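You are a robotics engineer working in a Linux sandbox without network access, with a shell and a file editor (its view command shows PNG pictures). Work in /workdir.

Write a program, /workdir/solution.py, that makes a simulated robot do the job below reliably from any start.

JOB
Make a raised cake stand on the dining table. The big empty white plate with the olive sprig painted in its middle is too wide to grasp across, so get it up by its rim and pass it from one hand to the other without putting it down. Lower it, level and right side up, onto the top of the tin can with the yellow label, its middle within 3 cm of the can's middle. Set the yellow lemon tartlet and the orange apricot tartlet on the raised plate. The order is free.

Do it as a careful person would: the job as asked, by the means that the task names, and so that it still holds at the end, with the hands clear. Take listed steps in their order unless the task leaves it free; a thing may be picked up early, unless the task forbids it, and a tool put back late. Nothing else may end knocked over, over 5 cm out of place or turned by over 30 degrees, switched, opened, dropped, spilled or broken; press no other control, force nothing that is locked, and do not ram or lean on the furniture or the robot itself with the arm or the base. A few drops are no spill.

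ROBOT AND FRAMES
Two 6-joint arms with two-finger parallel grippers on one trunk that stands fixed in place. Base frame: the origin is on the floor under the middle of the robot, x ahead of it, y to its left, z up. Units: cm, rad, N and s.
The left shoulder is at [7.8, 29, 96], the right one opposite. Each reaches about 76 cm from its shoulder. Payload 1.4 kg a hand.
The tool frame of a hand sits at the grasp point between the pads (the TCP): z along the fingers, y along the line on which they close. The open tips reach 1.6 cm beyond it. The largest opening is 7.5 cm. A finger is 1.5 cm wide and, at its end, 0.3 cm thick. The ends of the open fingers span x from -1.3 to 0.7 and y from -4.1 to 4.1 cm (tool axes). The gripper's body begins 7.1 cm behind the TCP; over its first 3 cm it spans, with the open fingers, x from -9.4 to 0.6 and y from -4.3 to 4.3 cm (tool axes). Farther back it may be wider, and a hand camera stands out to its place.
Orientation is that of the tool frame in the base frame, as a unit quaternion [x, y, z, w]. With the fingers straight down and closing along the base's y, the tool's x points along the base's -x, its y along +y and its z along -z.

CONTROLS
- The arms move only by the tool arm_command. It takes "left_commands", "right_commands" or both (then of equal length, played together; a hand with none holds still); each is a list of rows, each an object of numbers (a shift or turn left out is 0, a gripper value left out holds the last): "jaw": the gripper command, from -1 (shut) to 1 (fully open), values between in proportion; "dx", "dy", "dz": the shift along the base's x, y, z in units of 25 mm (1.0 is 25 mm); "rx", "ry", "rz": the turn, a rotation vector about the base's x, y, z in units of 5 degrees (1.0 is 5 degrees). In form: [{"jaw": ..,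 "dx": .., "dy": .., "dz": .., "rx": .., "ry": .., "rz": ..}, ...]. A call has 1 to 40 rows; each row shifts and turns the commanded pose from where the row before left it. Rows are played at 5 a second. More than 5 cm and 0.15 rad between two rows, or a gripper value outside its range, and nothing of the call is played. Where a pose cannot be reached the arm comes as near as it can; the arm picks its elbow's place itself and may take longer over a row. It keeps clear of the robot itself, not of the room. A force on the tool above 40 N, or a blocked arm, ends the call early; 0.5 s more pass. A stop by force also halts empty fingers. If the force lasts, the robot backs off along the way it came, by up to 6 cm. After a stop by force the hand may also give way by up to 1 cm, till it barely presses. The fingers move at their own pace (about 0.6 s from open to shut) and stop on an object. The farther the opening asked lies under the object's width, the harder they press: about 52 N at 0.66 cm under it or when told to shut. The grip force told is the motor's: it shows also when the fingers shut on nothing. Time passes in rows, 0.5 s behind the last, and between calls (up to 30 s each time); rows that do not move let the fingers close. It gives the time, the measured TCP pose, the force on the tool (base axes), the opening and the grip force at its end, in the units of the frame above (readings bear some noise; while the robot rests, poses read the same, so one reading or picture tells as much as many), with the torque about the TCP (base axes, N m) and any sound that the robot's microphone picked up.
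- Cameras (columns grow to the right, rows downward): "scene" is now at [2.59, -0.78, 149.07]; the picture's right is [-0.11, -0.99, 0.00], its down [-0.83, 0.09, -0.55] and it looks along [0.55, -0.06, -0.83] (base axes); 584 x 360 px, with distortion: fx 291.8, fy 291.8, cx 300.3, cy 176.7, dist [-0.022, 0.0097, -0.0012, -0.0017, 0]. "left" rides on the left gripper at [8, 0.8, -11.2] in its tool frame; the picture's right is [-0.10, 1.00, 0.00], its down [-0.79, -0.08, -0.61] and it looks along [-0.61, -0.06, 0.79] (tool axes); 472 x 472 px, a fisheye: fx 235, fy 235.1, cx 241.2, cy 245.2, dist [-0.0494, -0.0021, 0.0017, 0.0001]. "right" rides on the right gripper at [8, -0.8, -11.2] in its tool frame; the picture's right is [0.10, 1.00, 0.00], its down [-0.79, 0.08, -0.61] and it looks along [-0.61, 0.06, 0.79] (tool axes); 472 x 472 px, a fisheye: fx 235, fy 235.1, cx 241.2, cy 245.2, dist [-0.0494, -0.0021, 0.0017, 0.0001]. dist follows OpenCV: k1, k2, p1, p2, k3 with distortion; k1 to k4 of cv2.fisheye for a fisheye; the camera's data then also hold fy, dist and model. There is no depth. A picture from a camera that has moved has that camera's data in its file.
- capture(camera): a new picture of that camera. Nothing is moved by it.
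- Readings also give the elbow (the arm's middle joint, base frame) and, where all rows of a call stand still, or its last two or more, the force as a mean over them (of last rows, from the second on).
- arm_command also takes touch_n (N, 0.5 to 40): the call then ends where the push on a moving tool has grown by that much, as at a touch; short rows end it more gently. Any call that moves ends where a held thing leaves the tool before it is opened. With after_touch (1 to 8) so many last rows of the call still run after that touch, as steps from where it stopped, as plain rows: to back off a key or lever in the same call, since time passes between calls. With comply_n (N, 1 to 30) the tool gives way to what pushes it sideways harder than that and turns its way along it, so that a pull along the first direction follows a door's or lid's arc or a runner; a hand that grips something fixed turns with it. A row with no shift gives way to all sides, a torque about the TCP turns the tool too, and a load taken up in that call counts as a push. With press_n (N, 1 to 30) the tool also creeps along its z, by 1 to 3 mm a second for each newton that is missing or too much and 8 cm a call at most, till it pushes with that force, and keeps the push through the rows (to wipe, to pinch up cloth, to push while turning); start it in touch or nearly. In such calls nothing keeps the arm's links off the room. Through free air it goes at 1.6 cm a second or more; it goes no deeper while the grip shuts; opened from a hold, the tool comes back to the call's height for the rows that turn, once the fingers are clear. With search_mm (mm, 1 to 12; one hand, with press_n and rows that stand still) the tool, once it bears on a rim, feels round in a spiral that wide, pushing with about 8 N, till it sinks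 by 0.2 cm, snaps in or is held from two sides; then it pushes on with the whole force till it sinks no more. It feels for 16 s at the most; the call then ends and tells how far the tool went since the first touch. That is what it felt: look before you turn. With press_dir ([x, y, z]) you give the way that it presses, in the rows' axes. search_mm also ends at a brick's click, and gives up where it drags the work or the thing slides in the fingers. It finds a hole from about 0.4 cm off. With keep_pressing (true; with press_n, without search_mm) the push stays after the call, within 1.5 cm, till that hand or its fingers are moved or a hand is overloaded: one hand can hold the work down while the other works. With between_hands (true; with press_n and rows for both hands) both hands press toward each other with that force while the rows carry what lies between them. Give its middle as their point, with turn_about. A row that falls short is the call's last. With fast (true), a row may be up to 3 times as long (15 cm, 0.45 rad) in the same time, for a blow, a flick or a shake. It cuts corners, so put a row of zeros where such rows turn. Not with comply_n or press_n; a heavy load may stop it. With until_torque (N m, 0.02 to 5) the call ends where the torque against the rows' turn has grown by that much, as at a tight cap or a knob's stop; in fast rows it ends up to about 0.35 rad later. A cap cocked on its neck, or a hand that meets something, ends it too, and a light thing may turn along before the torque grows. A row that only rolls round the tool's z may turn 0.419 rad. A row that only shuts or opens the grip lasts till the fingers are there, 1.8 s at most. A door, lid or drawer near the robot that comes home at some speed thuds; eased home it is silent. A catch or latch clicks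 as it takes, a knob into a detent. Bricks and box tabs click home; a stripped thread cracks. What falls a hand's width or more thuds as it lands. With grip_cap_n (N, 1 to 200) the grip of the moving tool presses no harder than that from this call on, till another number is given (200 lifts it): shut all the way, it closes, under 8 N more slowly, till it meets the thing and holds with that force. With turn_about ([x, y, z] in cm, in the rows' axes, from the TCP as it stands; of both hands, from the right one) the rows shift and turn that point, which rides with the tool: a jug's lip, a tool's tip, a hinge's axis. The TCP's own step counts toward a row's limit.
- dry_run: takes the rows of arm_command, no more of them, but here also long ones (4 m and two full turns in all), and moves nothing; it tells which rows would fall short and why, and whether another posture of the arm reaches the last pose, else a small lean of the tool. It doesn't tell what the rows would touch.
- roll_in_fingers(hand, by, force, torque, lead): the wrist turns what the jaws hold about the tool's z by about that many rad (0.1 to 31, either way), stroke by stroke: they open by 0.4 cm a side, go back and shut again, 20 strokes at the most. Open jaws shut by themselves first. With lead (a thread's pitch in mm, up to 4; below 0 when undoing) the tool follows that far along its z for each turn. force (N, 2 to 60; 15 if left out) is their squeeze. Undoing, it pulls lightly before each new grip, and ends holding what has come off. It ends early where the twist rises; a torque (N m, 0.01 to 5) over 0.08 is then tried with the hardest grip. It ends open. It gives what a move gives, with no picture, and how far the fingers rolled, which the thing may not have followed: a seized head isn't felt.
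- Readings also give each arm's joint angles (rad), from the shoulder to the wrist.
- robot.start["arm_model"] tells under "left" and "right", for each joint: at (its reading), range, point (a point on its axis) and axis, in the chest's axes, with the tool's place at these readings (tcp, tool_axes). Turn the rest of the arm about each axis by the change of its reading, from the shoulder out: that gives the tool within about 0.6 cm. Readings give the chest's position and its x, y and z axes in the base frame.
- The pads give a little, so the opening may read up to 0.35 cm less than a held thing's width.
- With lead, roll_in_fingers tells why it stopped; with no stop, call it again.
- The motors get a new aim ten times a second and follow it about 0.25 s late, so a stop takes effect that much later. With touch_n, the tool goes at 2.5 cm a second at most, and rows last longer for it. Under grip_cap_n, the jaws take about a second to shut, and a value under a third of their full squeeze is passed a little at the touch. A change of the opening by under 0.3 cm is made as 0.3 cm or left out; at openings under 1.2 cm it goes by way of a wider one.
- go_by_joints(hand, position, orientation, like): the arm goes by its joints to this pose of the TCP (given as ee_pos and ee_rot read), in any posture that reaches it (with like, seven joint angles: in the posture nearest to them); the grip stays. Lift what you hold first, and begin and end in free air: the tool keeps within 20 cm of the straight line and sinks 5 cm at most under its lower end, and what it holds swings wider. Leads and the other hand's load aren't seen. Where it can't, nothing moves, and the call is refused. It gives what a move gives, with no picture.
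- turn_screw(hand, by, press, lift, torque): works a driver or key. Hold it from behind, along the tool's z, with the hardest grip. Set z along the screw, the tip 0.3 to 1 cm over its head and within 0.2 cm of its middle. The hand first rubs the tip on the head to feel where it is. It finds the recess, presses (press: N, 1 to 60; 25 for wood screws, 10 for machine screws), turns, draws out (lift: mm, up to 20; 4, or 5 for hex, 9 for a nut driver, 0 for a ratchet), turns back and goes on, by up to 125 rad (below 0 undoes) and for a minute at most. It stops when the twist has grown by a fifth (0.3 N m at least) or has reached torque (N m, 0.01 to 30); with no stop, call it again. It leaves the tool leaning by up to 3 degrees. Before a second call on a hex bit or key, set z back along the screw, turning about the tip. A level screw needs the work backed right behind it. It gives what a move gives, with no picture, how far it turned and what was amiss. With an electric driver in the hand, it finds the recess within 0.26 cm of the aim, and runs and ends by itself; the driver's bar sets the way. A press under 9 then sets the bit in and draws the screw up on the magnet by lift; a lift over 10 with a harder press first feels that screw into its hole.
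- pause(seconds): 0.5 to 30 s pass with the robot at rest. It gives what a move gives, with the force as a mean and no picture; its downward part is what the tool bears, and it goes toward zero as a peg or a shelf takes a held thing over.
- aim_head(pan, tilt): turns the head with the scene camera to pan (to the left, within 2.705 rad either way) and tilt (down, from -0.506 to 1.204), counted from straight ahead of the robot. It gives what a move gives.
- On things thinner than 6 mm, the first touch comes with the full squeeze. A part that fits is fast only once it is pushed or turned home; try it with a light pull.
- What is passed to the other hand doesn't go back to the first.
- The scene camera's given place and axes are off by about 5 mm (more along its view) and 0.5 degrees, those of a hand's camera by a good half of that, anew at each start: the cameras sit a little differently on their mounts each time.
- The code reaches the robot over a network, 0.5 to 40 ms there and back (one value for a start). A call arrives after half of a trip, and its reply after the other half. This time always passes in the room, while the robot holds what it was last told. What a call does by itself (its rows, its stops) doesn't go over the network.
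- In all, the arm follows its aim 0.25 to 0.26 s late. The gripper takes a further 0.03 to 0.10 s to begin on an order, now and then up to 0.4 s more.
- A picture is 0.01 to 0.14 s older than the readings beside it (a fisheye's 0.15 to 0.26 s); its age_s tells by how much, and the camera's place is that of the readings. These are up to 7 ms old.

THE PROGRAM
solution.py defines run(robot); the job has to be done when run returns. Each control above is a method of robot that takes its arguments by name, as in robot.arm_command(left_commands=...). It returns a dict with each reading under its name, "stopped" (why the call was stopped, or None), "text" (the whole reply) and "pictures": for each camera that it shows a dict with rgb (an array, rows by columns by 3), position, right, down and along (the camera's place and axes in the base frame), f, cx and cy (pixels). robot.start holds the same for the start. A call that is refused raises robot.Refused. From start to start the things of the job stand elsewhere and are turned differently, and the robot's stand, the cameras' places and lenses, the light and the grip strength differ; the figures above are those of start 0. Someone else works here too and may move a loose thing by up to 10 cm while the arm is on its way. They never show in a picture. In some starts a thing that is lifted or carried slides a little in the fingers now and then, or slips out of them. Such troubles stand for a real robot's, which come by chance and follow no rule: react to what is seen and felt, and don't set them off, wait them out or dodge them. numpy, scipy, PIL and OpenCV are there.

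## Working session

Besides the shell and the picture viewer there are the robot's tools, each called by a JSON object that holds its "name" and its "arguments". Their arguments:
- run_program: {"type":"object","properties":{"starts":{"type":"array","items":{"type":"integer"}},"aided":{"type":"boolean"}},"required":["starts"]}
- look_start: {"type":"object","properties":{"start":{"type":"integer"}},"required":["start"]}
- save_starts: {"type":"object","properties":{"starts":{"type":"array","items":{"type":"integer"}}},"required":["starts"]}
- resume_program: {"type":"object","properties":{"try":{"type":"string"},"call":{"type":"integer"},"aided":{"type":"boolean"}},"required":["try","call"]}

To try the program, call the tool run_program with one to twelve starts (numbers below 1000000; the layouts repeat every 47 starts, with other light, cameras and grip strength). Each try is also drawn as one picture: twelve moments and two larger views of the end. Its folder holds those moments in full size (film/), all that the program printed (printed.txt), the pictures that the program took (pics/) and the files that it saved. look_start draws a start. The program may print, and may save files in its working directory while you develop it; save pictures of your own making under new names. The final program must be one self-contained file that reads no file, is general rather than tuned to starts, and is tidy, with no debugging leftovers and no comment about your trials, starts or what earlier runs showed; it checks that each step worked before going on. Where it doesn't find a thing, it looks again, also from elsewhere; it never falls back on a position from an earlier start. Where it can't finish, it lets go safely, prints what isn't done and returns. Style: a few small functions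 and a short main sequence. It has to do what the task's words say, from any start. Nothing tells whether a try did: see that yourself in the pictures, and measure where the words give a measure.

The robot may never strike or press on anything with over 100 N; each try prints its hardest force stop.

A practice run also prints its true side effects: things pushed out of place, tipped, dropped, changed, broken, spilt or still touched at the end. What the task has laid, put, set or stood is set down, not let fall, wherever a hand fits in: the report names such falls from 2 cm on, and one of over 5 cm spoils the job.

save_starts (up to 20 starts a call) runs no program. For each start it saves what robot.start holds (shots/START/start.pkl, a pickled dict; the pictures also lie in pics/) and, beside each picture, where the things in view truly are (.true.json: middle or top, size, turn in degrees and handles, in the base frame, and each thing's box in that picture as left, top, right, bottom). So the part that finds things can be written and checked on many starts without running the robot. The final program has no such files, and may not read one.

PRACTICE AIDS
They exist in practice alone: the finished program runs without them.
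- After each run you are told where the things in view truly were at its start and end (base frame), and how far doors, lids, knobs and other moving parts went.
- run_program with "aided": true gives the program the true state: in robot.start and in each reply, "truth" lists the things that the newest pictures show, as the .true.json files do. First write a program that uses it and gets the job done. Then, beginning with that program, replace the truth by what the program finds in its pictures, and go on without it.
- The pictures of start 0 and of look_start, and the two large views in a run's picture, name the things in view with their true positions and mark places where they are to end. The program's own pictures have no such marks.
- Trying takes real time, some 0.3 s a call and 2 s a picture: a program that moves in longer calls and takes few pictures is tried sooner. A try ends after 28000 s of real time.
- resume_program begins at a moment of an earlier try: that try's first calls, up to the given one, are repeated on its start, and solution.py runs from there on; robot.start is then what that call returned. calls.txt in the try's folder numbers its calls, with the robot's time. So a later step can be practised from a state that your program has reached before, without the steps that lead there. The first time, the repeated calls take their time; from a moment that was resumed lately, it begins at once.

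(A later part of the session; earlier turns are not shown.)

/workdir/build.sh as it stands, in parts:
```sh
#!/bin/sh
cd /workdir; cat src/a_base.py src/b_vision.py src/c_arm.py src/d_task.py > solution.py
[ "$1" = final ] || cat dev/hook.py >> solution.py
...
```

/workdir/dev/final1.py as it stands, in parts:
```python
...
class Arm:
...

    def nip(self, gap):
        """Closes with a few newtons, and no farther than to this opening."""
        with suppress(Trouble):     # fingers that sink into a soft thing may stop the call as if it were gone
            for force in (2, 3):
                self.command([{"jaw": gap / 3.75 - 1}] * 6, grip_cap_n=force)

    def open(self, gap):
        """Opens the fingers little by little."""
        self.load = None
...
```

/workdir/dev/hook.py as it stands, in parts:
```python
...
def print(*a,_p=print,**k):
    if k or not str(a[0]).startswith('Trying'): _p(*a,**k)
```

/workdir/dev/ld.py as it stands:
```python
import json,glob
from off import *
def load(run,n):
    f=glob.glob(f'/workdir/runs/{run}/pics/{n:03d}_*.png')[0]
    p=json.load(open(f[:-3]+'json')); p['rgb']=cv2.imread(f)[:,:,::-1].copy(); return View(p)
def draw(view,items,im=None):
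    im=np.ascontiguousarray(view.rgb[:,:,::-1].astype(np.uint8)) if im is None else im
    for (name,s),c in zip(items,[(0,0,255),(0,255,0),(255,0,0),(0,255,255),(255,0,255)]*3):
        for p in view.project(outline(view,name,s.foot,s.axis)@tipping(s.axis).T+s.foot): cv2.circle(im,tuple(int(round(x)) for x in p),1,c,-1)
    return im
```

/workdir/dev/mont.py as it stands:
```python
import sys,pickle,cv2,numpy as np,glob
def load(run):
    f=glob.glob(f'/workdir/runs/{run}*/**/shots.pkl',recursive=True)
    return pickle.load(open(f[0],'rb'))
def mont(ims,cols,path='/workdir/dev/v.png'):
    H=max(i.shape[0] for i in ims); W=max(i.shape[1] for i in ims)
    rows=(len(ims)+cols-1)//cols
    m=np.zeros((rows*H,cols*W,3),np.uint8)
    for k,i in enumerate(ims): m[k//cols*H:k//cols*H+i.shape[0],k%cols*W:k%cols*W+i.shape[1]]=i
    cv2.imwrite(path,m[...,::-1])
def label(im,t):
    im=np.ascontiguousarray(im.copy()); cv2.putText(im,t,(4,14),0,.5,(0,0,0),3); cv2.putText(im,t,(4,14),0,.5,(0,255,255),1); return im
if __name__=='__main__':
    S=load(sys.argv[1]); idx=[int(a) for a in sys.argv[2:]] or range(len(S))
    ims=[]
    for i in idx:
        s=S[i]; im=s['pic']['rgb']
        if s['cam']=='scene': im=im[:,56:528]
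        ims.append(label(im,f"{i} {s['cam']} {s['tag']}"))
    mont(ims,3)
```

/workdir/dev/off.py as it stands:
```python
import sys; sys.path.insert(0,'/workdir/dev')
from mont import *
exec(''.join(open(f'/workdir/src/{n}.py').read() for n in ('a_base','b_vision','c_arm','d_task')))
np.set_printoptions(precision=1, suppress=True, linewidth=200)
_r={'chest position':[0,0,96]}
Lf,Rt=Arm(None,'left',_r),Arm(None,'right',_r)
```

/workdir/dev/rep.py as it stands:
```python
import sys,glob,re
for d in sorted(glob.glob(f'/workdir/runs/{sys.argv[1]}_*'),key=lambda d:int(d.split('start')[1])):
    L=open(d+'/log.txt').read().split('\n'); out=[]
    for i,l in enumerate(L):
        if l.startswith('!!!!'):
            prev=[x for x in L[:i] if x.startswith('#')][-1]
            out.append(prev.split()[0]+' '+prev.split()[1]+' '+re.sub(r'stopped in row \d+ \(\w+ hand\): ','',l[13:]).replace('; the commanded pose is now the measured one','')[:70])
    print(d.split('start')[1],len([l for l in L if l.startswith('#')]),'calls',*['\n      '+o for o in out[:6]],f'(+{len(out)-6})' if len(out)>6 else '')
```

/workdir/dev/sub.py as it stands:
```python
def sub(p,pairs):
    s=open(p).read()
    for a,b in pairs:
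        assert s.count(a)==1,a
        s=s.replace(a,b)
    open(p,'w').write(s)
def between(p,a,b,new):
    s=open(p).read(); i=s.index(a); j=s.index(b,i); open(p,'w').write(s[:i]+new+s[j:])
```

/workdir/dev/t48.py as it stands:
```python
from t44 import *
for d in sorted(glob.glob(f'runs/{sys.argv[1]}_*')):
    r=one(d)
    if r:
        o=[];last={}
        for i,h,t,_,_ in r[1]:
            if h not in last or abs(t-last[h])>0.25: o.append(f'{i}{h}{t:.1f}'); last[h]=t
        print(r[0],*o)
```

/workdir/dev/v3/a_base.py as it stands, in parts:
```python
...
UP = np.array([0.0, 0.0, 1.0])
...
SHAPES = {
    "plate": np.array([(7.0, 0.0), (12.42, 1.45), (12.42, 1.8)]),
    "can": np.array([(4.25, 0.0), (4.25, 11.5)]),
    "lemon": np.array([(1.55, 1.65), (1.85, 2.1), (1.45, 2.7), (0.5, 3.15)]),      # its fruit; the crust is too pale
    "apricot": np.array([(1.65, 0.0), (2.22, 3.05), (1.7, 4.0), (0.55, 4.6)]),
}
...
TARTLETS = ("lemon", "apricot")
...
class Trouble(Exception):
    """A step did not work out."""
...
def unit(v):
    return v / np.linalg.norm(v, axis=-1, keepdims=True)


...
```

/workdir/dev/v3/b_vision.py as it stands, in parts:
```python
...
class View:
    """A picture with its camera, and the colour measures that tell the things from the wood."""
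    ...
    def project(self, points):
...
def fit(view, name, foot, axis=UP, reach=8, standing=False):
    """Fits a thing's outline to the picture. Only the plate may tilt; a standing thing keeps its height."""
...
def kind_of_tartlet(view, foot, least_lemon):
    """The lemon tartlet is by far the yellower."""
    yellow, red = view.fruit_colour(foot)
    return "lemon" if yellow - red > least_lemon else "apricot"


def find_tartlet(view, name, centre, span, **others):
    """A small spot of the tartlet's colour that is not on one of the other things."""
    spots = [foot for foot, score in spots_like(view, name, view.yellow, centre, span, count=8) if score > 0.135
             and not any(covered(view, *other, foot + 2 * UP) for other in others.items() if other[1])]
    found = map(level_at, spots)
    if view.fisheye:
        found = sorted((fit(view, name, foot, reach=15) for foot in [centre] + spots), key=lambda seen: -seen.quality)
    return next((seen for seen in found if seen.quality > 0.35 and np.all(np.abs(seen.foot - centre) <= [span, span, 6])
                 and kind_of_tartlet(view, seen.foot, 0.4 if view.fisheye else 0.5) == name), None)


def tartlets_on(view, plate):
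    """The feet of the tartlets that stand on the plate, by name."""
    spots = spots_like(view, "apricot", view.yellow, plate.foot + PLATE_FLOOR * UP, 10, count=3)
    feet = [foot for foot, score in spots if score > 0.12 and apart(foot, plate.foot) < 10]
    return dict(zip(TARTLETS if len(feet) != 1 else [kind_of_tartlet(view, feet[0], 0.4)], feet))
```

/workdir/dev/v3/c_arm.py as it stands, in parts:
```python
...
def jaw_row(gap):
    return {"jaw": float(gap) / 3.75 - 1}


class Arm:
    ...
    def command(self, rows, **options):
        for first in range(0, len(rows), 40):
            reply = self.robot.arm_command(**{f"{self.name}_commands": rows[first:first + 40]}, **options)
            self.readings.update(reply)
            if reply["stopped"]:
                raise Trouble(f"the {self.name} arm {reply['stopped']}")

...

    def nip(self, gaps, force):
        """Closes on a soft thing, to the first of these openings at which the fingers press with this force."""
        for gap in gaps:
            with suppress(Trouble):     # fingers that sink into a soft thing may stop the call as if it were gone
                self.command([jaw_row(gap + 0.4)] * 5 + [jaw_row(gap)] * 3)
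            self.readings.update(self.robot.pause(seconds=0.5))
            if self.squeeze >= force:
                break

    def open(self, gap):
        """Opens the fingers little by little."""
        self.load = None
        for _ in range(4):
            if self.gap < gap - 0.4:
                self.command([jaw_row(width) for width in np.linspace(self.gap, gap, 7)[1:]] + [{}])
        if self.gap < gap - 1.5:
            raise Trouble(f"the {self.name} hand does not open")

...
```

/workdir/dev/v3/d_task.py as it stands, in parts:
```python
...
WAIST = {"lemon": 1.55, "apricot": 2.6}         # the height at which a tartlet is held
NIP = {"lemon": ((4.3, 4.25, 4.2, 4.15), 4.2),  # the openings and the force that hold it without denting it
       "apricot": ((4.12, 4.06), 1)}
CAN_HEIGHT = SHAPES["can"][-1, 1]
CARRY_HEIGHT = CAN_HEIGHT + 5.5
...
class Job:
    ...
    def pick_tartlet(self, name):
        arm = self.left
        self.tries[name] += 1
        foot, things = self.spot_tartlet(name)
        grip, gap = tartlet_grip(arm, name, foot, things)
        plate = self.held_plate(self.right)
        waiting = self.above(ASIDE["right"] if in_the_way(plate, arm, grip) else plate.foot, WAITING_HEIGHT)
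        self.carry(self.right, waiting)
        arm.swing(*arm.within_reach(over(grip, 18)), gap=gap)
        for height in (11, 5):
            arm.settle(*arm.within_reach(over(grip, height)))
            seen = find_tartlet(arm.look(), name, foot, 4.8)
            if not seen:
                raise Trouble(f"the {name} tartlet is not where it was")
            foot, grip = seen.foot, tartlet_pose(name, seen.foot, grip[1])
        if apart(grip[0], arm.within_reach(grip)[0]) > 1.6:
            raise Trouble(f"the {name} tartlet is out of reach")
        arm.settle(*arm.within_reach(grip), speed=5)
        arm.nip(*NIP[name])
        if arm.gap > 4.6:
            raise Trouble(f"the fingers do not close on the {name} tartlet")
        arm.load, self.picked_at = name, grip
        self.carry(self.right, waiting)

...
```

```bash
cd /workdir && cat > dev/t49.py <<'E'
import re,glob,sys,numpy as np
vec=lambda s:np.array(s.split(),float)
for d in sorted(sum([glob.glob(f'runs/{r}_*') for r in sys.argv[1:]],[])):
    T={}; fits=[]; nips=[]; before=None
    for l in open(d+'/log.txt'):
        m=re.match(r'\s+fit (lemon|apricot) \[(.*?)\].*q(.*)',l)
        if m: name=m[1]; fits[-1].append((float(m[3]),vec(m[2])))
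        if 'PIC' in l and ' left' in l: fits.append([])
        m=re.match(r'#\d+ pick_tartlet.* l \[(.*?)\] \[(.*?)\].* g([34]\.\d+) (\d+)N',l)
        if m and float(m[3])<4.7:
            if not nips: before=dict(T); pos=vec(m[1]); h=np.radians(vec(m[2])[0])
            nips.append(f'{m[3]}/{m[4]}')
        for k,v in re.findall(r'\[(lem|apr) \[(.*?)\]',l): T[k]=vec(v)
        if nips and 'PIC' in l:
            u=np.array([np.cos(h),np.sin(h),0]); k=name[:3]; F=[max(f,key=lambda x:x[0]) for f in fits if f][-2:]
            print(k,d[5:].replace('start',''),f'pushed {(T[k]-before[k])@u:4.1f} fit1-fit2 {(F[0][1]-F[1][1])@u:4.1f} {(F[0][1]-F[1][1])[2]:4.1f} q {F[0][0]} {F[1][0]} fit2-true {(F[1][1]-before[k])@u:4.1f} {F[1][1][2]-76.5:4.1f} tcp-fit2 {(pos-F[1][1])@u:4.1f} {(pos-F[1][1])[2]:.1f}',*nips); nips=[]
E
python3 dev/t49.py 044 046 053 056 | sort | cut -c1-150
```

```text
apr 044_103 pushed -5.6 fit1-fit2 -0.1 -0.2 q 0.78 0.8 fit2-true  0.1 -0.6 tcp-fit2 -0.2 3.2 4.03/2 4.03/2
apr 044_108 pushed -4.5 fit1-fit2  0.2 -0.6 q 0.68 0.71 fit2-true  1.3  2.0 tcp-fit2 -0.6 1.8 4.0/0 4.02/0
apr 044_110 pushed -5.5 fit1-fit2  0.5 -0.5 q 0.72 0.68 fit2-true -0.6 -0.6 tcp-fit2 -0.1 3.0 4.07/1 4.07/2
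apr 044_115 pushed -5.3 fit1-fit2 -0.1  0.1 q 0.8 0.8 fit2-true -0.4  0.5 tcp-fit2 -0.4 2.7 4.24/1 4.24/1
apr 044_56 pushed -5.9 fit1-fit2  0.0 -0.4 q 0.69 0.7 fit2-true -0.1 -0.6 tcp-fit2  0.1 3.3 4.03/1 4.03/1
apr 044_60 pushed -5.7 fit1-fit2  0.3 -0.2 q 0.81 0.85 fit2-true  0.7  1.0 tcp-fit2 -0.0 3.2 4.24/1 3.9/3
apr 044_96 pushed -4.7 fit1-fit2  0.0 -0.1 q 0.77 0.77 fit2-true  0.6  1.4 tcp-fit2 -0.3 2.8 4.08/2 4.08/2
apr 044_99 pushed -5.8 fit1-fit2  0.1  0.0 q 0.78 0.78 fit2-true  0.0 -0.3 tcp-fit2  0.0 3.2 4.07/2 4.1/3
apr 046_110 pushed -5.4 fit1-fit2  0.3 -0.6 q 0.76 0.68 fit2-true -0.5 -0.5 tcp-fit2 -0.2 2.7 4.03/1 4.03/2
apr 046_111 pushed -5.3 fit1-fit2  1.1 -0.3 q 0.74 0.76 fit2-true  0.5  1.1 tcp-fit2 -0.3 3.0 4.03/2 4.03/3
apr 046_119 pushed -5.6 fit1-fit2 -0.8  0.0 q 0.72 0.62 fit2-true  0.3 -1.4 tcp-fit2 -0.1 3.1 4.24/1 3.9/4
apr 046_60 pushed -5.7 fit1-fit2  0.3  0.0 q 0.85 0.82 fit2-true  0.8  1.0 tcp-fit2 -0.1 3.2 4.11/1 4.03/2
apr 053_1005 pushed  0.1 fit1-fit2  0.0  0.2 q 0.73 0.69 fit2-true -0.1  0.1 tcp-fit2 -0.4 2.8 4.14/0
apr 053_1007 pushed -0.0 fit1-fit2 -0.1  0.1 q 0.72 0.65 fit2-true  0.7 -0.3 tcp-fit2 -0.3 2.8 3.96/2
apr 053_1019 pushed  0.1 fit1-fit2  0.6  0.1 q 0.68 0.68 fit2-true  0.5  0.8 tcp-fit2 -0.3 3.0 3.41/7
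apr 053_1021 pushed -0.0 fit1-fit2  0.3  0.1 q 0.81 0.64 fit2-true  1.0  1.1 tcp-fit2 -0.2 2.9 4.1/0
apr 053_66 pushed -0.0 fit1-fit2 -0.2  0.1 q 0.67 0.67 fit2-true  0.3 -1.1 tcp-fit2 -1.4 2.4 3.96/2
apr 053_78 pushed -0.0 fit1-fit2  0.4  0.0 q 0.67 0.73 fit2-true  0.2  0.9 tcp-fit2 -0.3 3.1 3.46/7
apr 056_2002 pushed  0.2 fit1-fit2 -0.2 -0.3 q 0.8 0.53 fit2-true  0.4 -0.2 tcp-fit2 -1.0 3.0 4.08/4
apr 056_2003 pushed -0.0 fit1-fit2  0.9 -0.3 q 0.65 0.66 fit2-true  0.2  1.1 tcp-fit2 -0.2 3.0 4.02/3
apr 056_2004 pushed -0.0 fit1-fit2  0.0  0.2 q 0.88 0.85 fit2-true  0.1  0.4 tcp-fit2 -0.2 3.1 4.13/1
apr 056_2005 pushed  0.1 fit1-fit2  0.1  0.1 q 0.64 0.72 fit2-true  0.3  0.8 tcp-fit2 -0.1 3.1 4.02/2
apr 056_2006 pushed -0.0 fit1-fit2  0.7 -0.1 q 0.68 0.71 fit2-true  0.5  0.9 tcp-fit2 -0.4 3.0 4.03/2
apr 056_2007 pushed -0.0 fit1-fit2 -0.1 -0.1 q 0.76 0.72 fit2-true  1.0 -0.3 tcp-fit2 -1.4 2.7 4.05/2
apr 056_2008 pushed -0.0 fit1-fit2  0.5 -0.2 q 0.75 0.64 fit2-true  0.4  1.0 tcp-fit2 -0.4 2.9 4.12/1
apr 056_2009 pushed  0.2 fit1-fit2 -0.4 -0.2 q 0.75 0.68 fit2-true -0.4 -0.8 tcp-fit2 -0.0 3.2 4.13/1
apr 056_2010 pushed -0.0 fit1-fit2  1.3 -0.4 q 0.68 0.67 fit2-true  0.5  1.0 tcp-fit2 -0.4 2.7 4.12/1
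apr 056_2011 pushed  0.0 fit1-fit2  0.2  0.3 q 0.79 0.73 fit2-true  1.4  0.6 tcp-fit2 -0.5 2.4 4.03/2
apr 056_2012 pushed  0.0 fit1-fit2 -0.4 -0.1 q 0.74 0.73 fit2-true  0.4 -0.9 tcp-fit2  0.0 3.3 4.22/1
lem 044_103 pushed -5.4 fit1-fit2  1.0 -1.3 q 0.82 0.63 fit2-true  0.6 -0.3 tcp-fit2 -0.3 2.0 4.37/6 4.37/5
lem 044_108 pushed -5.0 fit1-fit2  0.6  0.2 q 0.71 0.57 fit2-true  1.3  1.2 tcp-fit2 -0.4 2.0 4.33/7 4.34/6
lem 044_110 pushed -0.9 fit1-fit2  0.0 -0.5 q 0.82 0.82 fit2-true -0.5 -0.6 tcp-fit2 -0.3 1.8 4.54/2 4.54/2
lem 044_110 pushed -5.6 fit1-fit2 -0.3 -0.6 q 0.85 0.82 fit2-true -0.5 -0.6 tcp-fit2 -0.2 1.9 4.36/6 4.36/7
lem 044_115 pushed -5.6 fit1-fit2  0.3 -0.5 q 0.72 0.68 fit2-true -0.1  0.4 tcp-fit2 -0.3 1.9 4.52/2 4.52/1
lem 044_56 pushed -5.4 fit1-fit2  0.7 -0.8 q 0.8 0.66 fit2-true  0.2 -0.3 tcp-fit2 -0.3 2.0 4.32/5 4.32/6
lem 044_60 pushed -5.9 fit1-fit2  0.3  0.0 q 0.74 0.77 fit2-true  0.8  1.0 tcp-fit2 -0.0 2.2 4.29/5 4.29/5
lem 044_96 pushed -5.8 fit1-fit2  0.5  0.2 q 0.85 0.71 fit2-true  0.2  1.2 tcp-fit2 -0.1 2.2 4.32/6 4.32/6
lem 044_99 pushed -5.6 fit1-fit2  0.1  0.0 q 0.77 0.77 fit2-true  0.0 -0.3 tcp-fit2 -0.3 1.9 4.54/2 4.54/2
lem 046_110 pushed -5.8 fit1-fit2 -0.1 -0.5 q 0.83 0.8 fit2-true -0.5 -0.6 tcp-fit2 -0.1 1.9 4.36/6 4.36/6
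lem 046_111 pushed -5.3 fit1-fit2  0.1  0.3 q 0.87 0.8 fit2-true  0.3  1.2 tcp-fit2 -0.3 1.9 4.28/5 4.28/5
lem 046_119 pushed -6.5 fit1-fit2 -1.8  0.3 q 0.78 0.7 fit2-true  1.6 -1.9 tcp-fit2  0.0 2.2 4.24/3 4.24/3
lem 046_60 pushed -5.2 fit1-fit2  1.0 -0.4 q 0.72 0.68 fit2-true  0.2  1.2 tcp-fit2 -0.5 1.8 4.34/7 4.37/6
lem 053_1005 pushed -0.0 fit1-fit2  0.0 -0.1 q 0.68 0.62 fit2-true  0.6 -0.1 tcp-fit2 -0.2 2.1 4.44/3
lem 053_1007 pushed  0.0 fit1-fit2  0.3 -0.2 q 0.8 0.73 fit2-true  0.5 -0.5 tcp-fit2 -0.0 2.3 4.44/2
lem 053_1019 pushed -0.0 fit1-fit2 -50.2 13.7 q 0.81 0.77 fit2-true 50.7 -12.2 tcp-fit2 -51.1 15.7 4.32/6
lem 053_1021 pushed  0.0 fit1-fit2 -0.3  0.4 q 0.68 0.67 fit2-true  1.0  0.6 tcp-fit2 -0.4 1.9 4.2/10
lem 053_66 pushed  0.0 fit1-fit2 -0.5 -0.3 q 0.81 0.78 fit2-true  0.9 -1.1 tcp-fit2 -0.5 2.1 4.34/6
lem 053_78 pushed  0.0 fit1-fit2  1.3 -0.6 q 0.69 0.68 fit2-true  0.1  0.8 tcp-fit2 -0.4 1.7 4.44/2
lem 056_2001 pushed -0.1 fit1-fit2 -1.1 -0.3 q 0.73 0.76 fit2-true  1.4 -2.2 tcp-fit2  0.2 2.3 4.32/2 4.27/3 4.25/4 4.22/5
lem 056_2002 pushed  0.0 fit1-fit2 -0.4 -0.3 q 0.81 0.79 fit2-true  0.5 -0.2 tcp-fit2 -0.2 2.1 4.23/8
lem 056_2003 pushed  0.1 fit1-fit2  0.0  0.0 q 0.68 0.68 fit2-true  1.0  1.2 tcp-fit2 -0.4 2.0 4.37/5
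lem 056_2004 pushed  0.0 fit1-fit2  0.6 -0.5 q 0.68 0.62 fit2-true  0.2  0.3 tcp-fit2 -0.2 2.1 4.37/4 4.34/4 4.3/8
lem 056_2005 pushed  1.0 fit1-fit2 -1.5 -0.7 q 0.7 0.75 fit2-true -0.0  0.9 tcp-fit2 -0.4 1.8 4.35/2 4.32/4 4.24/0 4.16/2
lem 056_2006 pushed  0.0 fit1-fit2  0.6  0.1 q 0.76 0.62 fit2-true -0.4  1.6 tcp-fit2 -0.4 1.8 4.39/4 4.28/9
lem 056_2007 pushed -0.0 fit1-fit2  0.4 -0.4 q 0.8 0.61 fit2-true  0.5 -0.1 tcp-fit2 -0.4 1.8 4.35/2 4.32/4 4.29/5
lem 056_2008 pushed  1.6 fit1-fit2  0.7  0.0 q 0.71 0.62 fit2-true -0.9  1.7 tcp-fit2 -0.4 1.9 4.32/2 4.22/0 4.22/0 4.12/0
lem 056_2008 pushed -0.0 fit1-fit2  0.2  0.2 q 0.71 0.68 fit2-true  0.1  1.2 tcp-fit2 -0.3 1.9 4.39/4
lem 056_2009 pushed  0.1 fit1-fit2 -0.6 -0.6 q 0.75 0.8 fit2-true  0.6 -1.1 tcp-fit2 -0.3 2.0 4.29/7
lem 056_2010 pushed  0.1 fit1-fit2  0.6  0.1 q 0.72 0.58 fit2-true  0.7  1.3 tcp-fit2 -0.4 2.2 4.37/4 4.37/4 4.28/7
lem 056_2011 pushed  0.0 fit1-fit2 -0.1  0.1 q 0.85 0.81 fit2-true  1.1  0.3 tcp-fit2 -0.4 2.0 4.21/8
lem 056_2012 pushed  0.0 fit1-fit2 -0.3 -0.3 q 0.83 0.77 fit2-true  0.8 -1.1 tcp-fit2 -0.1 2.2 4.25/8
```

```bash
cd /workdir && cat > dev/t50.py <<'E'
from off import *
out=[]
for d in sorted(sum([glob.glob(f'runs/{r}_*') for r in ('023','024','030','044','046','053','056')],[])):
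    try: S=pickle.load(open(d+'/shots.pkl','rb'))
    except Exception: continue
    K=[]
    for i,s in enumerate(S):
        f=[f for f in s.get('fits',[]) if f[0] in TARTLETS and np.linalg.norm(f[1][0]-s['state']['left_ee_pos'])<18 and f[1][2]>0.35]
        t=[t for t in s['truth'] or [] if f and t['name'].startswith(f[0][0][:3])]
        K.append(dict(pic=s['pic'],name=f[0][0],fit=max(f,key=lambda x:x[1][2])[1],true=np.array(t[0]['centre'])) if f and t else None)
    for a,b in zip(K,K[1:]):
        if a and b and a['name']==b['name'] and np.linalg.norm(a['true']-b['true'])<0.2: out.append((d[5:],a,b))
pickle.dump(out,open('/tmp/tset.pkl','wb')); print(len(out))
E
python3 dev/t50.py; cat > dev/t51.py <<'E'
from ld import *
D=pickle.load(open('/tmp/tset.pkl','rb'))
SHAPES['whole']=np.array([(1.85,0),(2.22,1.5),(1.45,2.7),(0.5,3.15)])
def tri(va,pa,vb,pb):
    ra,rb=unit(pa-va.place),unit(pb-vb.place)
    s=np.linalg.lstsq(np.column_stack([ra,-rb]),vb.place-va.place,rcond=None)[0]
    return s[1]
R={'lemon':[],'apricot':[]}; ims=[]
for d,a,b in D:
    va,vb=View(a['pic']),View(b['pic']); m=2.3*UP
    rng=np.linalg.norm(b['fit'][0]+m-vb.place); t=tri(va,a['fit'][0]+m,vb,b['fit'][0]+m)
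    row=[t-rng]
    if a['name']=='lemon':
        wa,wb=fit(va,'whole',a['fit'][0],reach=6),fit(vb,'whole',b['fit'][0],reach=6)
        row+=[np.linalg.norm(wb.foot+m-vb.place)-rng,wb.quality]; row+=[row[0]-row[1]]
        c=vb.project(wb.foot+1.6*UP).astype(int); ims.append(cv2.resize(draw(vb,[('whole',wb)])[c[1]-45:c[1]+45,c[0]-50:c[0]+50],(160,144)))
        if abs(row[0])>0.7 or abs(row[1])>0.7: print(d,np.round(row,2).tolist())
    R[a['name']].append(row)
for k,r in R.items(): print(k,len(r),np.mean(r,0).round(2).tolist(),np.std(r,0).round(2).tolist(),np.min(r,0).round(2).tolist(),np.max(r,0).round(2).tolist())
ims+=[0*ims[0]]*(-len(ims)%9)
cv2.imwrite('dev/v.png',np.vstack([np.hstack(ims[i:i+9]) for i in range(0,len(ims),9)]))
E
python3 dev/t51.py
```

```text
105
023_start0 [2.16, -0.16, 0.75, 2.32]
023_start19 [-0.86, -0.12, 0.66, -0.74]
023_start3 [4.16, -0.32, 0.9, 4.48]
024_start28 [-0.81, -0.09, 0.85, -0.71]
024_start45 [-1.49, 0.12, 0.68, -1.62]
030_start56 [-1.04, -0.42, 0.75, -0.62]
030_start58 [-0.7, 0.01, 0.77, -0.71]
030_start61 [1.1, -0.51, 0.87, 1.61]
030_start63 [-0.94, -0.23, 0.76, -0.71]
030_start64 [2.61, 0.03, 0.71, 2.58]
030_start78 [1.18, 0.24, 0.72, 0.94]
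030_start82 [-2.66, -1.02, 0.85, -1.64]
030_start87 [-1.66, -0.4, 0.91, -1.26]
044_start103 [-1.19, -0.3, 0.81, -0.9]
044_start108 [5.15, -0.51, 0.8, 5.66]
044_start110 [-1.02, -0.24, 0.73, -0.78]
044_start110 [-1.58, -0.19, 0.78, -1.38]
044_start115 [-0.72, -0.31, 0.84, -0.4]
044_start96 [3.95, 0.02, 0.8, 3.93]
046_start110 [-1.17, -0.16, 0.74, -1.0]
046_start111 [4.72, -0.11, 0.72, 4.83]
046_start119 [-3.03, -1.61, 0.82, -1.43]
046_start60 [1.25, 0.22, 0.67, 1.02]
053_start1019 [2.54, 0.56, 0.8, 1.98]
053_start66 [-1.86, -0.58, 0.67, -1.28]
053_start78 [1.36, 0.32, 0.68, 1.04]
056_start2001 [-2.9, -0.82, 0.78, -2.08]
056_start2002 [-1.52, -0.28, 0.78, -1.23]
056_start2006 [2.58, 0.69, 0.78, 1.89]
056_start2008 [2.08, 1.1, 0.89, 0.99]
056_start2008 [1.41, -0.27, 0.73, 1.67]
056_start2009 [-2.42, -1.0, 0.87, -1.42]
056_start2010 [2.41, -0.08, 0.91, 2.49]
056_start2012 [-1.52, -0.38, 0.78, -1.14]
lemon 52 [0.15, -0.17, 0.78, 0.31] [1.86, 0.42, 0.07, 1.7] [-3.03, -1.61, 0.64, -2.08] [5.15, 1.1, 0.91, 5.66]
apricot 53 [0.15] [1.4] [-2.28] [3.48]
```

View /workdir/dev/v.png

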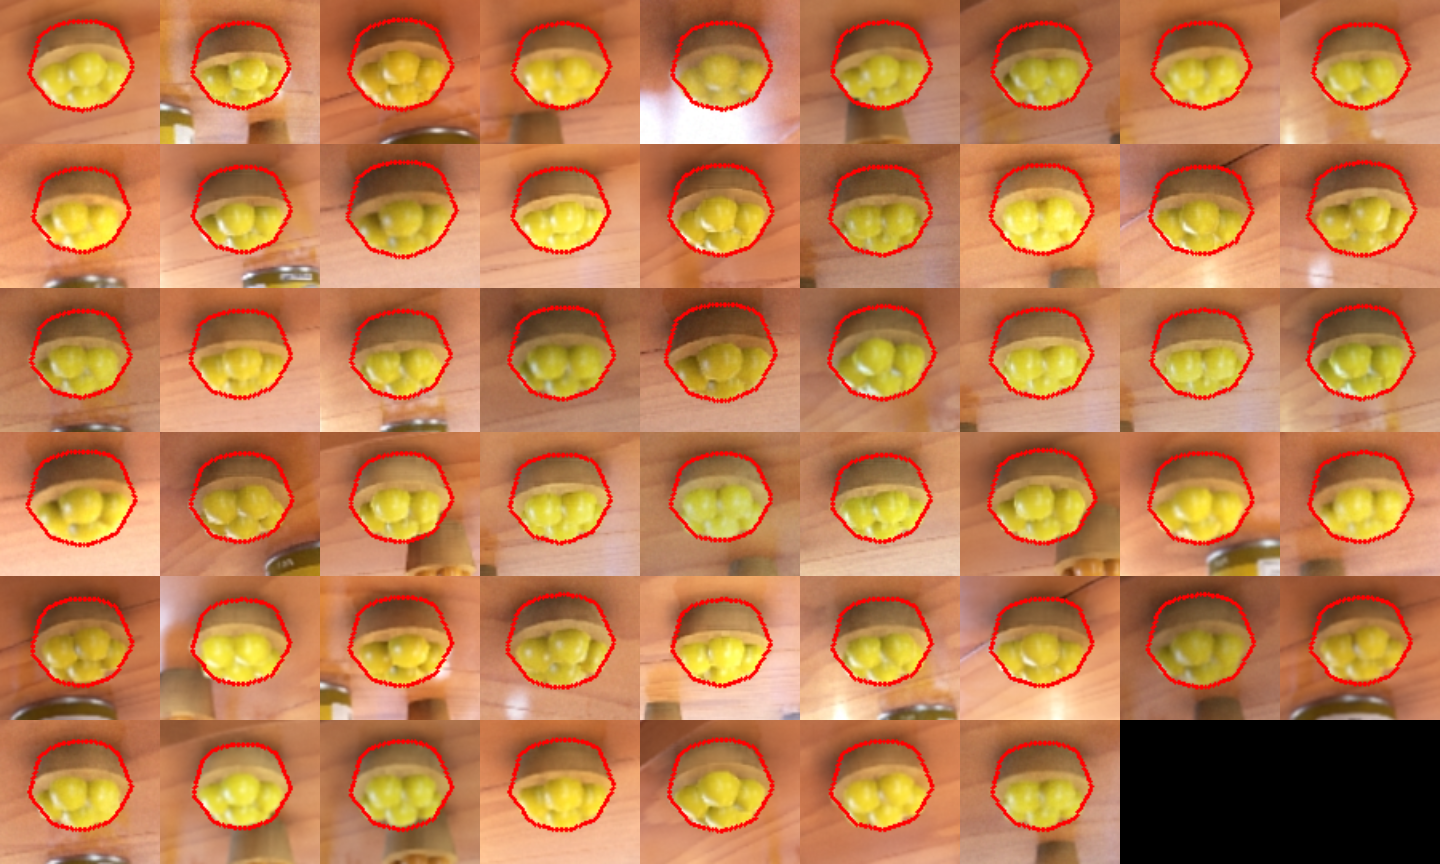

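```bash
cd /workdir && PYTHONPATH=dev python3 - <<'E'
from sub import *
sub('src/a_base.py',[('''(0.5, 3.15)]),      # its fruit; the crust is too pale
''','''(0.5, 3.15)]),      # the fruit, which stands out most
    "lemon with crust": np.array([(1.88, 0.0), (2.26, 1.53), (1.48, 2.75), (0.5, 3.2)]),
''')])
between('src/b_vision.py','    return next((seen for seen in found','def tartlets_on','''    for seen in found:
        if (seen.quality > 0.35 and np.all(np.abs(seen.foot - centre) <= [span, span, 6])
                and kind_of_tartlet(view, seen.foot, 0.4 if view.fisheye else 0.5) == name):
            return with_crust(view, seen) if view.fisheye and name == "lemon" else seen
    return None


def with_crust(view, fruit):
    """The round crust tells the lemon tartlet's distance better than its fruit does."""
    whole = fit(view, "lemon with crust", fruit.foot, reach=6)
    return whole if whole.quality > 0.5 and np.linalg.norm(whole.foot - fruit.foot) < 2.5 else fruit


''')
sub('src/d_task.py',[('''NIP = {"lemon": ((4.3, 4.25, 4.2, 4.15), 4.2),  # the openings and the force that hold it without denting it
       "apricot": ((4.12, 4.06), 1)}
''','''NIP_GAPS = {"lemon": (4.34, 4.29, 4.25, 4.21, 4.17), "apricot": (4.09,)}    # openings that do not dent it
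NIP_FORCE = {"lemon": 3.6, "apricot": 0}        # the least that holds it; the fingers sink into the softer one
'''),('''        arm.nip(*NIP[name])
        if arm.gap > 4.6:
            raise Trouble(f"the fingers do not close on the {name} tartlet")
''','''        if not any(arm.nip(gap) >= NIP_FORCE[name] for gap in NIP_GAPS[name]) or arm.gap > 4.45:
            raise Trouble(f"the fingers get no hold on the {name} tartlet")
''')])
between('src/c_arm.py','    def nip(','    def open(','''    def nip(self, gap):
        """Closes on a soft thing to this opening, from a little wider, and tells how hard the fingers press."""
        with suppress(Trouble):     # fingers that sink into it may stop the call as if it were gone
            self.command([jaw_row(gap + 0.4)] * 5 + [jaw_row(gap)] * 3)
        self.readings.update(self.robot.pause(seconds=0.5))
        return self.squeeze

''')
E
./build.sh
```

```text
(no output)
```

{"name": "run_program", "arguments": {"starts": [2013,2014,2015,2016,2017,2018,2019,2020,2021,2022,2023,2024], "aided": true}}

```text
start 2013: the program ran to its end; ended at 244 s after 157 calls; force stops 0; side effects: apricot tartlet broken; picture: runs/057_start2013/film.png
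truly, at the start (base frame, cm): dinner plate middle [62.3, -25.6, 77.4], turned 91.0 degrees; can of fruit middle [58.5, 5.9, 82.2], turned 176.0 degrees; lemon tartlet middle [51.4, 19.7, 78.1], turned -94.0 degrees; apricot tartlet middle [64.4, 18.5, 78.8], turned -166.0 degrees
truly, at the end (base frame, cm): dinner plate middle [58.5, 6.0, 88.9], turned 117.0 degrees; can of fruit middle [58.5, 5.9, 82.2], turned 176.0 degrees; lemon tartlet middle [58.8, 10.1, 90.5], turned -76.0 degrees; apricot tartlet middle [54.5, 3.9, 91.2], turned 178.0 degrees
Done.

start 2014: the program ran to its end; ended at 242 s after 154 calls; force stops 0; side effects: none; picture: runs/057_start2014/film.png
truly, at the start (base frame, cm): dinner plate middle [55.6, -32.2, 77.4], turned -132.0 degrees; can of fruit middle [77.6, -9.2, 82.2], turned 126.0 degrees; lemon tartlet middle [51.0, 5.1, 78.1], turned -102.0 degrees; apricot tartlet middle [75.3, 19.0, 78.8], turned 164.0 degrees
truly, at the end (base frame, cm): dinner plate middle [77.1, -9.1, 88.9], turned -83.0 degrees; can of fruit middle [77.6, -9.2, 82.2], turned 126.0 degrees; lemon tartlet middle [74.6, -5.3, 90.5], turned -71.0 degrees; apricot tartlet middle [74.6, -13.4, 91.2], turned 169.0 degrees
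Done.

start 2015: the program ran to its end; ended at 226 s after 143 calls; force stops 0; side effects: none; picture: runs/057_start2015/film.png
truly, at the start (base frame, cm): dinner plate middle [49.3, -39.5, 77.4], turned 24.0 degrees; can of fruit middle [66.6, -12.7, 82.2], turned -28.0 degrees; lemon tartlet middle [49.6, 16.2, 78.1], turned -175.0 degrees; apricot tartlet middle [68.1, 22.8, 78.8], turned 54.0 degrees
truly, at the end (base frame, cm): dinner plate middle [66.3, -12.8, 88.9], turned 59.0 degrees; can of fruit middle [66.6, -12.7, 82.2], turned -28.0 degrees; lemon tartlet middle [67.0, -8.3, 90.5], turned 172.0 degrees; apricot tartlet middle [62.1, -14.0, 91.2], turned 30.0 degrees
Done.

start 2016: the program ran to its end; ended at 369 s after 240 calls; force stops 0; side effects: apricot tartlet broken; picture: runs/057_start2016/film.png
truly, at the start (base frame, cm): dinner plate middle [54.1, -41.0, 77.4], turned -24.0 degrees; can of fruit middle [68.5, 0.4, 82.2], turned 88.0 degrees; lemon tartlet middle [52.3, 11.0, 78.1], turned 115.0 degrees; apricot tartlet middle [58.2, 24.0, 78.8], turned 71.0 degrees
truly, at the end (base frame, cm): dinner plate middle [68.5, 0.3, 88.9], turned 8.0 degrees; can of fruit middle [68.5, 0.4, 82.2], turned 88.0 degrees; lemon tartlet middle [69.6, 4.4, 90.5], turned 106.0 degrees; apricot tartlet middle [64.4, -1.0, 91.2], turned 42.0 degrees
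Done.

start 2017: the program ran to its end; ended at 219 s after 146 calls; force stops 0; side effects: none; picture: runs/057_start2017/film.png
truly, at the start (base frame, cm): dinner plate middle [52.1, -28.5, 77.4], turned -21.0 degrees; can of fruit middle [65.8, -4.2, 82.2], turned 111.0 degrees; lemon tartlet middle [53.4, -0.5, 78.1], turned -74.0 degrees; apricot tartlet middle [60.2, 21.2, 78.8], turned -179.0 degrees
truly, at the end (base frame, cm): dinner plate middle [65.4, -4.1, 88.9], turned 2.0 degrees; can of fruit middle [65.8, -4.2, 82.2], turned 111.0 degrees; lemon tartlet middle [66.4, 0.0, 90.5], turned -78.0 degrees; apricot tartlet middle [60.7, -5.0, 91.2], turned 154.0 degrees
Done.

start 2018: the program ran to its end; ended at 234 s after 152 calls; force stops 0; side effects: none; picture: runs/057_start2018/film.png
truly, at the start (base frame, cm): dinner plate middle [53.1, -32.4, 77.4], turned -172.0 degrees; can of fruit middle [67.2, 7.3, 82.2], turned -150.0 degrees; lemon tartlet middle [49.4, 17.8, 78.1], turned -122.0 degrees; apricot tartlet middle [65.5, 24.5, 78.8], turned 53.0 degrees
truly, at the end (base frame, cm): dinner plate middle [67.1, 7.4, 88.9], turned -136.0 degrees; can of fruit middle [67.2, 7.3, 82.2], turned -150.0 degrees; lemon tartlet middle [66.6, 11.7, 90.5], turned -123.0 degrees; apricot tartlet middle [62.8, 5.3, 91.2], turned 39.0 degrees
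Done.

start 2019: the program ran to its end; ended at 216 s after 137 calls; force stops 0; side effects: none; picture: runs/057_start2019/film.png
truly, at the start (base frame, cm): dinner plate middle [47.5, -46.6, 77.4], turned -95.0 degrees; can of fruit middle [71.6, -2.8, 82.2], turned -164.0 degrees; lemon tartlet middle [49.3, 6.3, 78.1], turned 18.0 degrees; apricot tartlet middle [67.0, 22.3, 78.8], turned 162.0 degrees
truly, at the end (base frame, cm): dinner plate middle [70.8, -2.8, 88.9], turned -48.0 degrees; can of fruit middle [71.6, -2.8, 82.2], turned -164.0 degrees; lemon tartlet middle [69.8, 1.4, 90.5], turned 29.0 degrees; apricot tartlet middle [67.7, -6.5, 91.2], turned 148.0 degrees
Done.

start 2020: the program ran to its end; ended at 235 s after 152 calls; force stops 0; side effects: none; picture: runs/057_start2020/film.png
truly, at the start (base frame, cm): dinner plate middle [55.1, -26.8, 77.4], turned -157.0 degrees; can of fruit middle [75.0, -9.8, 82.2], turned -81.0 degrees; lemon tartlet middle [50.4, 17.2, 78.1], turned 101.0 degrees; apricot tartlet middle [64.6, 12.1, 78.8], turned -166.0 degrees
truly, at the end (base frame, cm): dinner plate middle [74.5, -9.5, 88.9], turned -110.0 degrees; can of fruit middle [75.0, -9.8, 82.2], turned -81.0 degrees; lemon tartlet middle [73.7, -4.9, 90.5], turned 114.0 degrees; apricot tartlet middle [71.5, -11.9, 91.2], turned -154.0 degrees
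Done.

start 2021: the program ran to its end; ended at 221 s after 147 calls; force stops 0; side effects: none; picture: runs/057_start2021/film.png
truly, at the start (base frame, cm): dinner plate middle [52.2, -34.7, 77.4], turned -82.0 degrees; can of fruit middle [62.4, -13.1, 82.2], turned 16.0 degrees; lemon tartlet middle [47.2, 20.0, 78.1], turned -136.0 degrees; apricot tartlet middle [70.9, 23.1, 78.8], turned -57.0 degrees
truly, at the end (base frame, cm): dinner plate middle [61.8, -13.0, 88.9], turned -65.0 degrees; can of fruit middle [62.4, -13.1, 82.2], turned 16.0 degrees; lemon tartlet middle [63.3, -9.4, 90.5], turned -163.0 degrees; apricot tartlet middle [57.7, -15.7, 91.2], turned -90.0 degrees
Done.

start 2022: the program ran to its end; ended at 258 s after 174 calls; force stops 1, the hardest at 40 N; side effects: none; picture: runs/057_start2022/film.png
truly, at the start (base frame, cm): dinner plate middle [53.4, -36.4, 77.4], turned -7.0 degrees; can of fruit middle [74.0, 1.9, 82.2], turned 41.0 degrees; lemon tartlet middle [53.4, -3.2, 78.1], turned 130.0 degrees; apricot tartlet middle [59.8, 18.6, 78.8], turned 121.0 degrees
truly, at the end (base frame, cm): dinner plate middle [73.6, 1.9, 88.9], turned 37.0 degrees; can of fruit middle [74.0, 1.9, 82.2], turned 41.0 degrees; lemon tartlet middle [73.0, 6.4, 90.5], turned 147.0 degrees; apricot tartlet middle [69.6, -0.2, 91.2], turned 118.0 degrees
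Done.

start 2023: the program ran to its end; ended at 214 s after 134 calls; force stops 0; side effects: none; picture: runs/057_start2023/film.png
truly, at the start (base frame, cm): dinner plate middle [54.5, -32.6, 77.4], turned 150.0 degrees; can of fruit middle [64.5, -7.2, 82.2], turned -56.0 degrees; lemon tartlet middle [48.9, 5.2, 78.1], turned -108.0 degrees; apricot tartlet middle [71.3, 18.5, 78.8], turned -79.0 degrees
truly, at the end (base frame, cm): dinner plate middle [64.3, -7.1, 88.9], turned 170.0 degrees; can of fruit middle [64.5, -7.2, 82.2], turned -56.0 degrees; lemon tartlet middle [66.1, -3.2, 90.5], turned -119.0 degrees; apricot tartlet middle [60.4, -7.8, 91.2], turned -112.0 degrees
Done.

start 2024: the program ran to its end; ended at 240 s after 157 calls; force stops 0; side effects: none; picture: runs/057_start2024/film.png
truly, at the start (base frame, cm): dinner plate middle [53.9, -34.8, 77.4], turned 21.0 degrees; can of fruit middle [76.2, 4.2, 82.2], turned 69.0 degrees; lemon tartlet middle [62.3, 8.6, 78.1], turned 84.0 degrees; apricot tartlet middle [70.7, 19.4, 78.8], turned 123.0 degrees
truly, at the end (base frame, cm): dinner plate middle [75.9, 3.4, 88.9], turned 47.0 degrees; can of fruit middle [76.2, 4.2, 82.2], turned 69.0 degrees; lemon tartlet middle [76.2, 7.8, 90.5], turned 86.0 degrees; apricot tartlet middle [73.1, 1.2, 91.2], turned 116.0 degrees
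Done.
```

```bash
cd /workdir && cat > dev/sum.sh <<'E'
python3 dev/rep.py $1 | grep -v -E "(pick_tartlet:[0-9]*<serve:[0-9]*|^ +#[0-9]+ +) ?the left arm the held" | tr '\n' ' ' | tr -s ' '; echo; python3 dev/t48.py $1 | tr '\n' '|'; echo; python3 dev/t49.py $1 | sort | cut -c1-150
E
sh dev/sum.sh 057
```

```text
2013 151 calls #41 pick_tartlet:849<serve:890 the lemon tartlet is not where it was 2014 149 calls 2015 139 calls 2016 232 calls #21 carry:671<hoist:732 the plate is slipping #41 carry:671<hoist:732 the plate is slipping #62 carry:671<hoist:732 the plate is slipping 2017 142 calls 2018 146 calls 2019 133 calls 2020 148 calls 2021 143 calls 2022 168 calls #86 pick_tartlet:855<serve:890 the left arm the force on the tool passed its limit at 40 N (the readi 2023 129 calls 2024 151 calls 
057_start2013 6r8.2 14r8.5 51l8.2|057_start2014 6r8.7 45l8.3 49l8.9|057_start2015 6r8.1 7r8.5 46l8.4|057_start2016 6r10.9 12r10.0 25r9.1 67l8.3|057_start2017 6r8.7 46l8.2 49l8.7|057_start2018 6r8.5 16r8.8 47l8.6|057_start2019 6r8.2 13r8.5 38r8.2 43l8.5 48l8.8|057_start2020 6r8.1 44l8.3 48l8.7|057_start2021 6r8.0 45l8.2|057_start2022 6r9.1 58l8.4 64l8.7|057_start2023 6r8.5 7r8.9 43l8.6 47l8.9|057_start2024 6r7.7 7r8.3 46l8.1 50l8.5|
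apr 057_2013 pushed -0.0 fit1-fit2  0.5 -0.4 q 0.74 0.76 fit2-true -0.0  0.4 tcp-fit2 -0.4 3.1 3.47/16
apr 057_2014 pushed  0.2 fit1-fit2 -0.5 -0.4 q 0.74 0.58 fit2-true  0.3 -1.2 tcp-fit2 -0.2 2.9 3.97/1
apr 057_2015 pushed  0.0 fit1-fit2  0.9 -0.9 q 0.68 0.73 fit2-true -0.2  0.2 tcp-fit2 -0.3 2.8 3.94/3
apr 057_2016 pushed  0.0 fit1-fit2  0.6  0.1 q 0.77 0.78 fit2-true  0.5  1.6 tcp-fit2 -0.1 3.2 4.22/2
apr 057_2017 pushed  0.0 fit1-fit2  0.2 -0.2 q 0.72 0.74 fit2-true -0.1 -0.3 tcp-fit2 -0.3 3.1 3.99/2
apr 057_2018 pushed  0.0 fit1-fit2  0.3 -0.6 q 0.66 0.62 fit2-true -0.2 -0.1 tcp-fit2 -0.2 3.1 4.03/2
apr 057_2019 pushed  0.2 fit1-fit2 -0.9 -0.1 q 0.71 0.73 fit2-true  0.1 -1.4 tcp-fit2 -0.1 3.4 4.04/0
apr 057_2020 pushed  0.0 fit1-fit2  0.2  0.1 q 0.78 0.82 fit2-true  0.5  0.6 tcp-fit2 -0.4 2.7 4.03/2
apr 057_2021 pushed  0.0 fit1-fit2  0.4  0.2 q 0.85 0.85 fit2-true  0.1  0.6 tcp-fit2 -0.3 3.3 3.92/3
apr 057_2022 pushed  0.1 fit1-fit2  0.0  0.0 q 0.75 0.72 fit2-true -0.4 -0.2 tcp-fit2  0.1 3.2 4.14/0
apr 057_2023 pushed  0.1 fit1-fit2  0.5 -0.1 q 0.7 0.73 fit2-true  0.4  1.6 tcp-fit2 -0.2 3.2 4.07/0
apr 057_2024 pushed  0.1 fit1-fit2  0.4 -0.4 q 0.69 0.69 fit2-true  1.3  2.0 tcp-fit2 -0.2 3.2 4.04/2
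lem 057_2013 pushed  0.0 fit1-fit2 -0.6  0.5 q 0.77 0.55 fit2-true  0.4  0.1 tcp-fit2 -0.4 2.2 4.35/4 4.33/4
lem 057_2014 pushed  0.1 fit1-fit2  0.2 -1.1 q 0.74 0.8 fit2-true  0.4 -1.6 tcp-fit2 -0.1 2.4 4.35/2 4.32/4
lem 057_2015 pushed  0.0 fit1-fit2  0.7 -0.5 q 0.72 0.8 fit2-true -0.3  0.1 tcp-fit2  0.1 1.9 4.37/4
lem 057_2016 pushed  0.0 fit1-fit2  0.5  0.2 q 0.79 0.74 fit2-true  0.4  1.6 tcp-fit2  0.0 2.0 4.34/3 4.31/4
lem 057_2017 pushed -0.0 fit1-fit2 20.7 -20.4 q 0.75 0.68 fit2-true 42.6 -13.4 tcp-fit2 -42.9 15.4 4.37/4
lem 057_2018 pushed  0.1 fit1-fit2  0.5 -0.8 q 0.82 0.65 fit2-true  0.1 -0.4 tcp-fit2 -0.4 2.4 4.33/3 4.32/4 4.28/4
lem 057_2019 pushed  0.0 fit1-fit2 -0.6 -0.9 q 0.74 0.72 fit2-true  0.6 -1.7 tcp-fit2 -1.0 2.2 4.37/4
lem 057_2020 pushed -0.0 fit1-fit2  0.7 -0.4 q 0.76 0.68 fit2-true  0.5  0.4 tcp-fit2 -0.4 2.2 4.39/5
lem 057_2021 pushed -0.0 fit1-fit2  0.5  0.1 q 0.79 0.64 fit2-true -0.6  0.9 tcp-fit2  0.7 1.7 4.4/5
lem 057_2022 pushed  0.0 fit1-fit2 -1.2  0.5 q 0.77 0.71 fit2-true  0.9 -0.4 tcp-fit2 -0.9 2.2 4.36/3 4.32/4
lem 057_2023 pushed  0.0 fit1-fit2  0.6 -0.1 q 0.76 0.77 fit2-true  0.0  1.4 tcp-fit2 -0.0 1.9 4.36/3 4.32/4
lem 057_2024 pushed  0.0 fit1-fit2 76.6 -44.2 q 0.81 0.61 fit2-true  1.4  1.2 tcp-fit2 -0.8 2.4 4.34/3 4.32/4 4.3/4
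```

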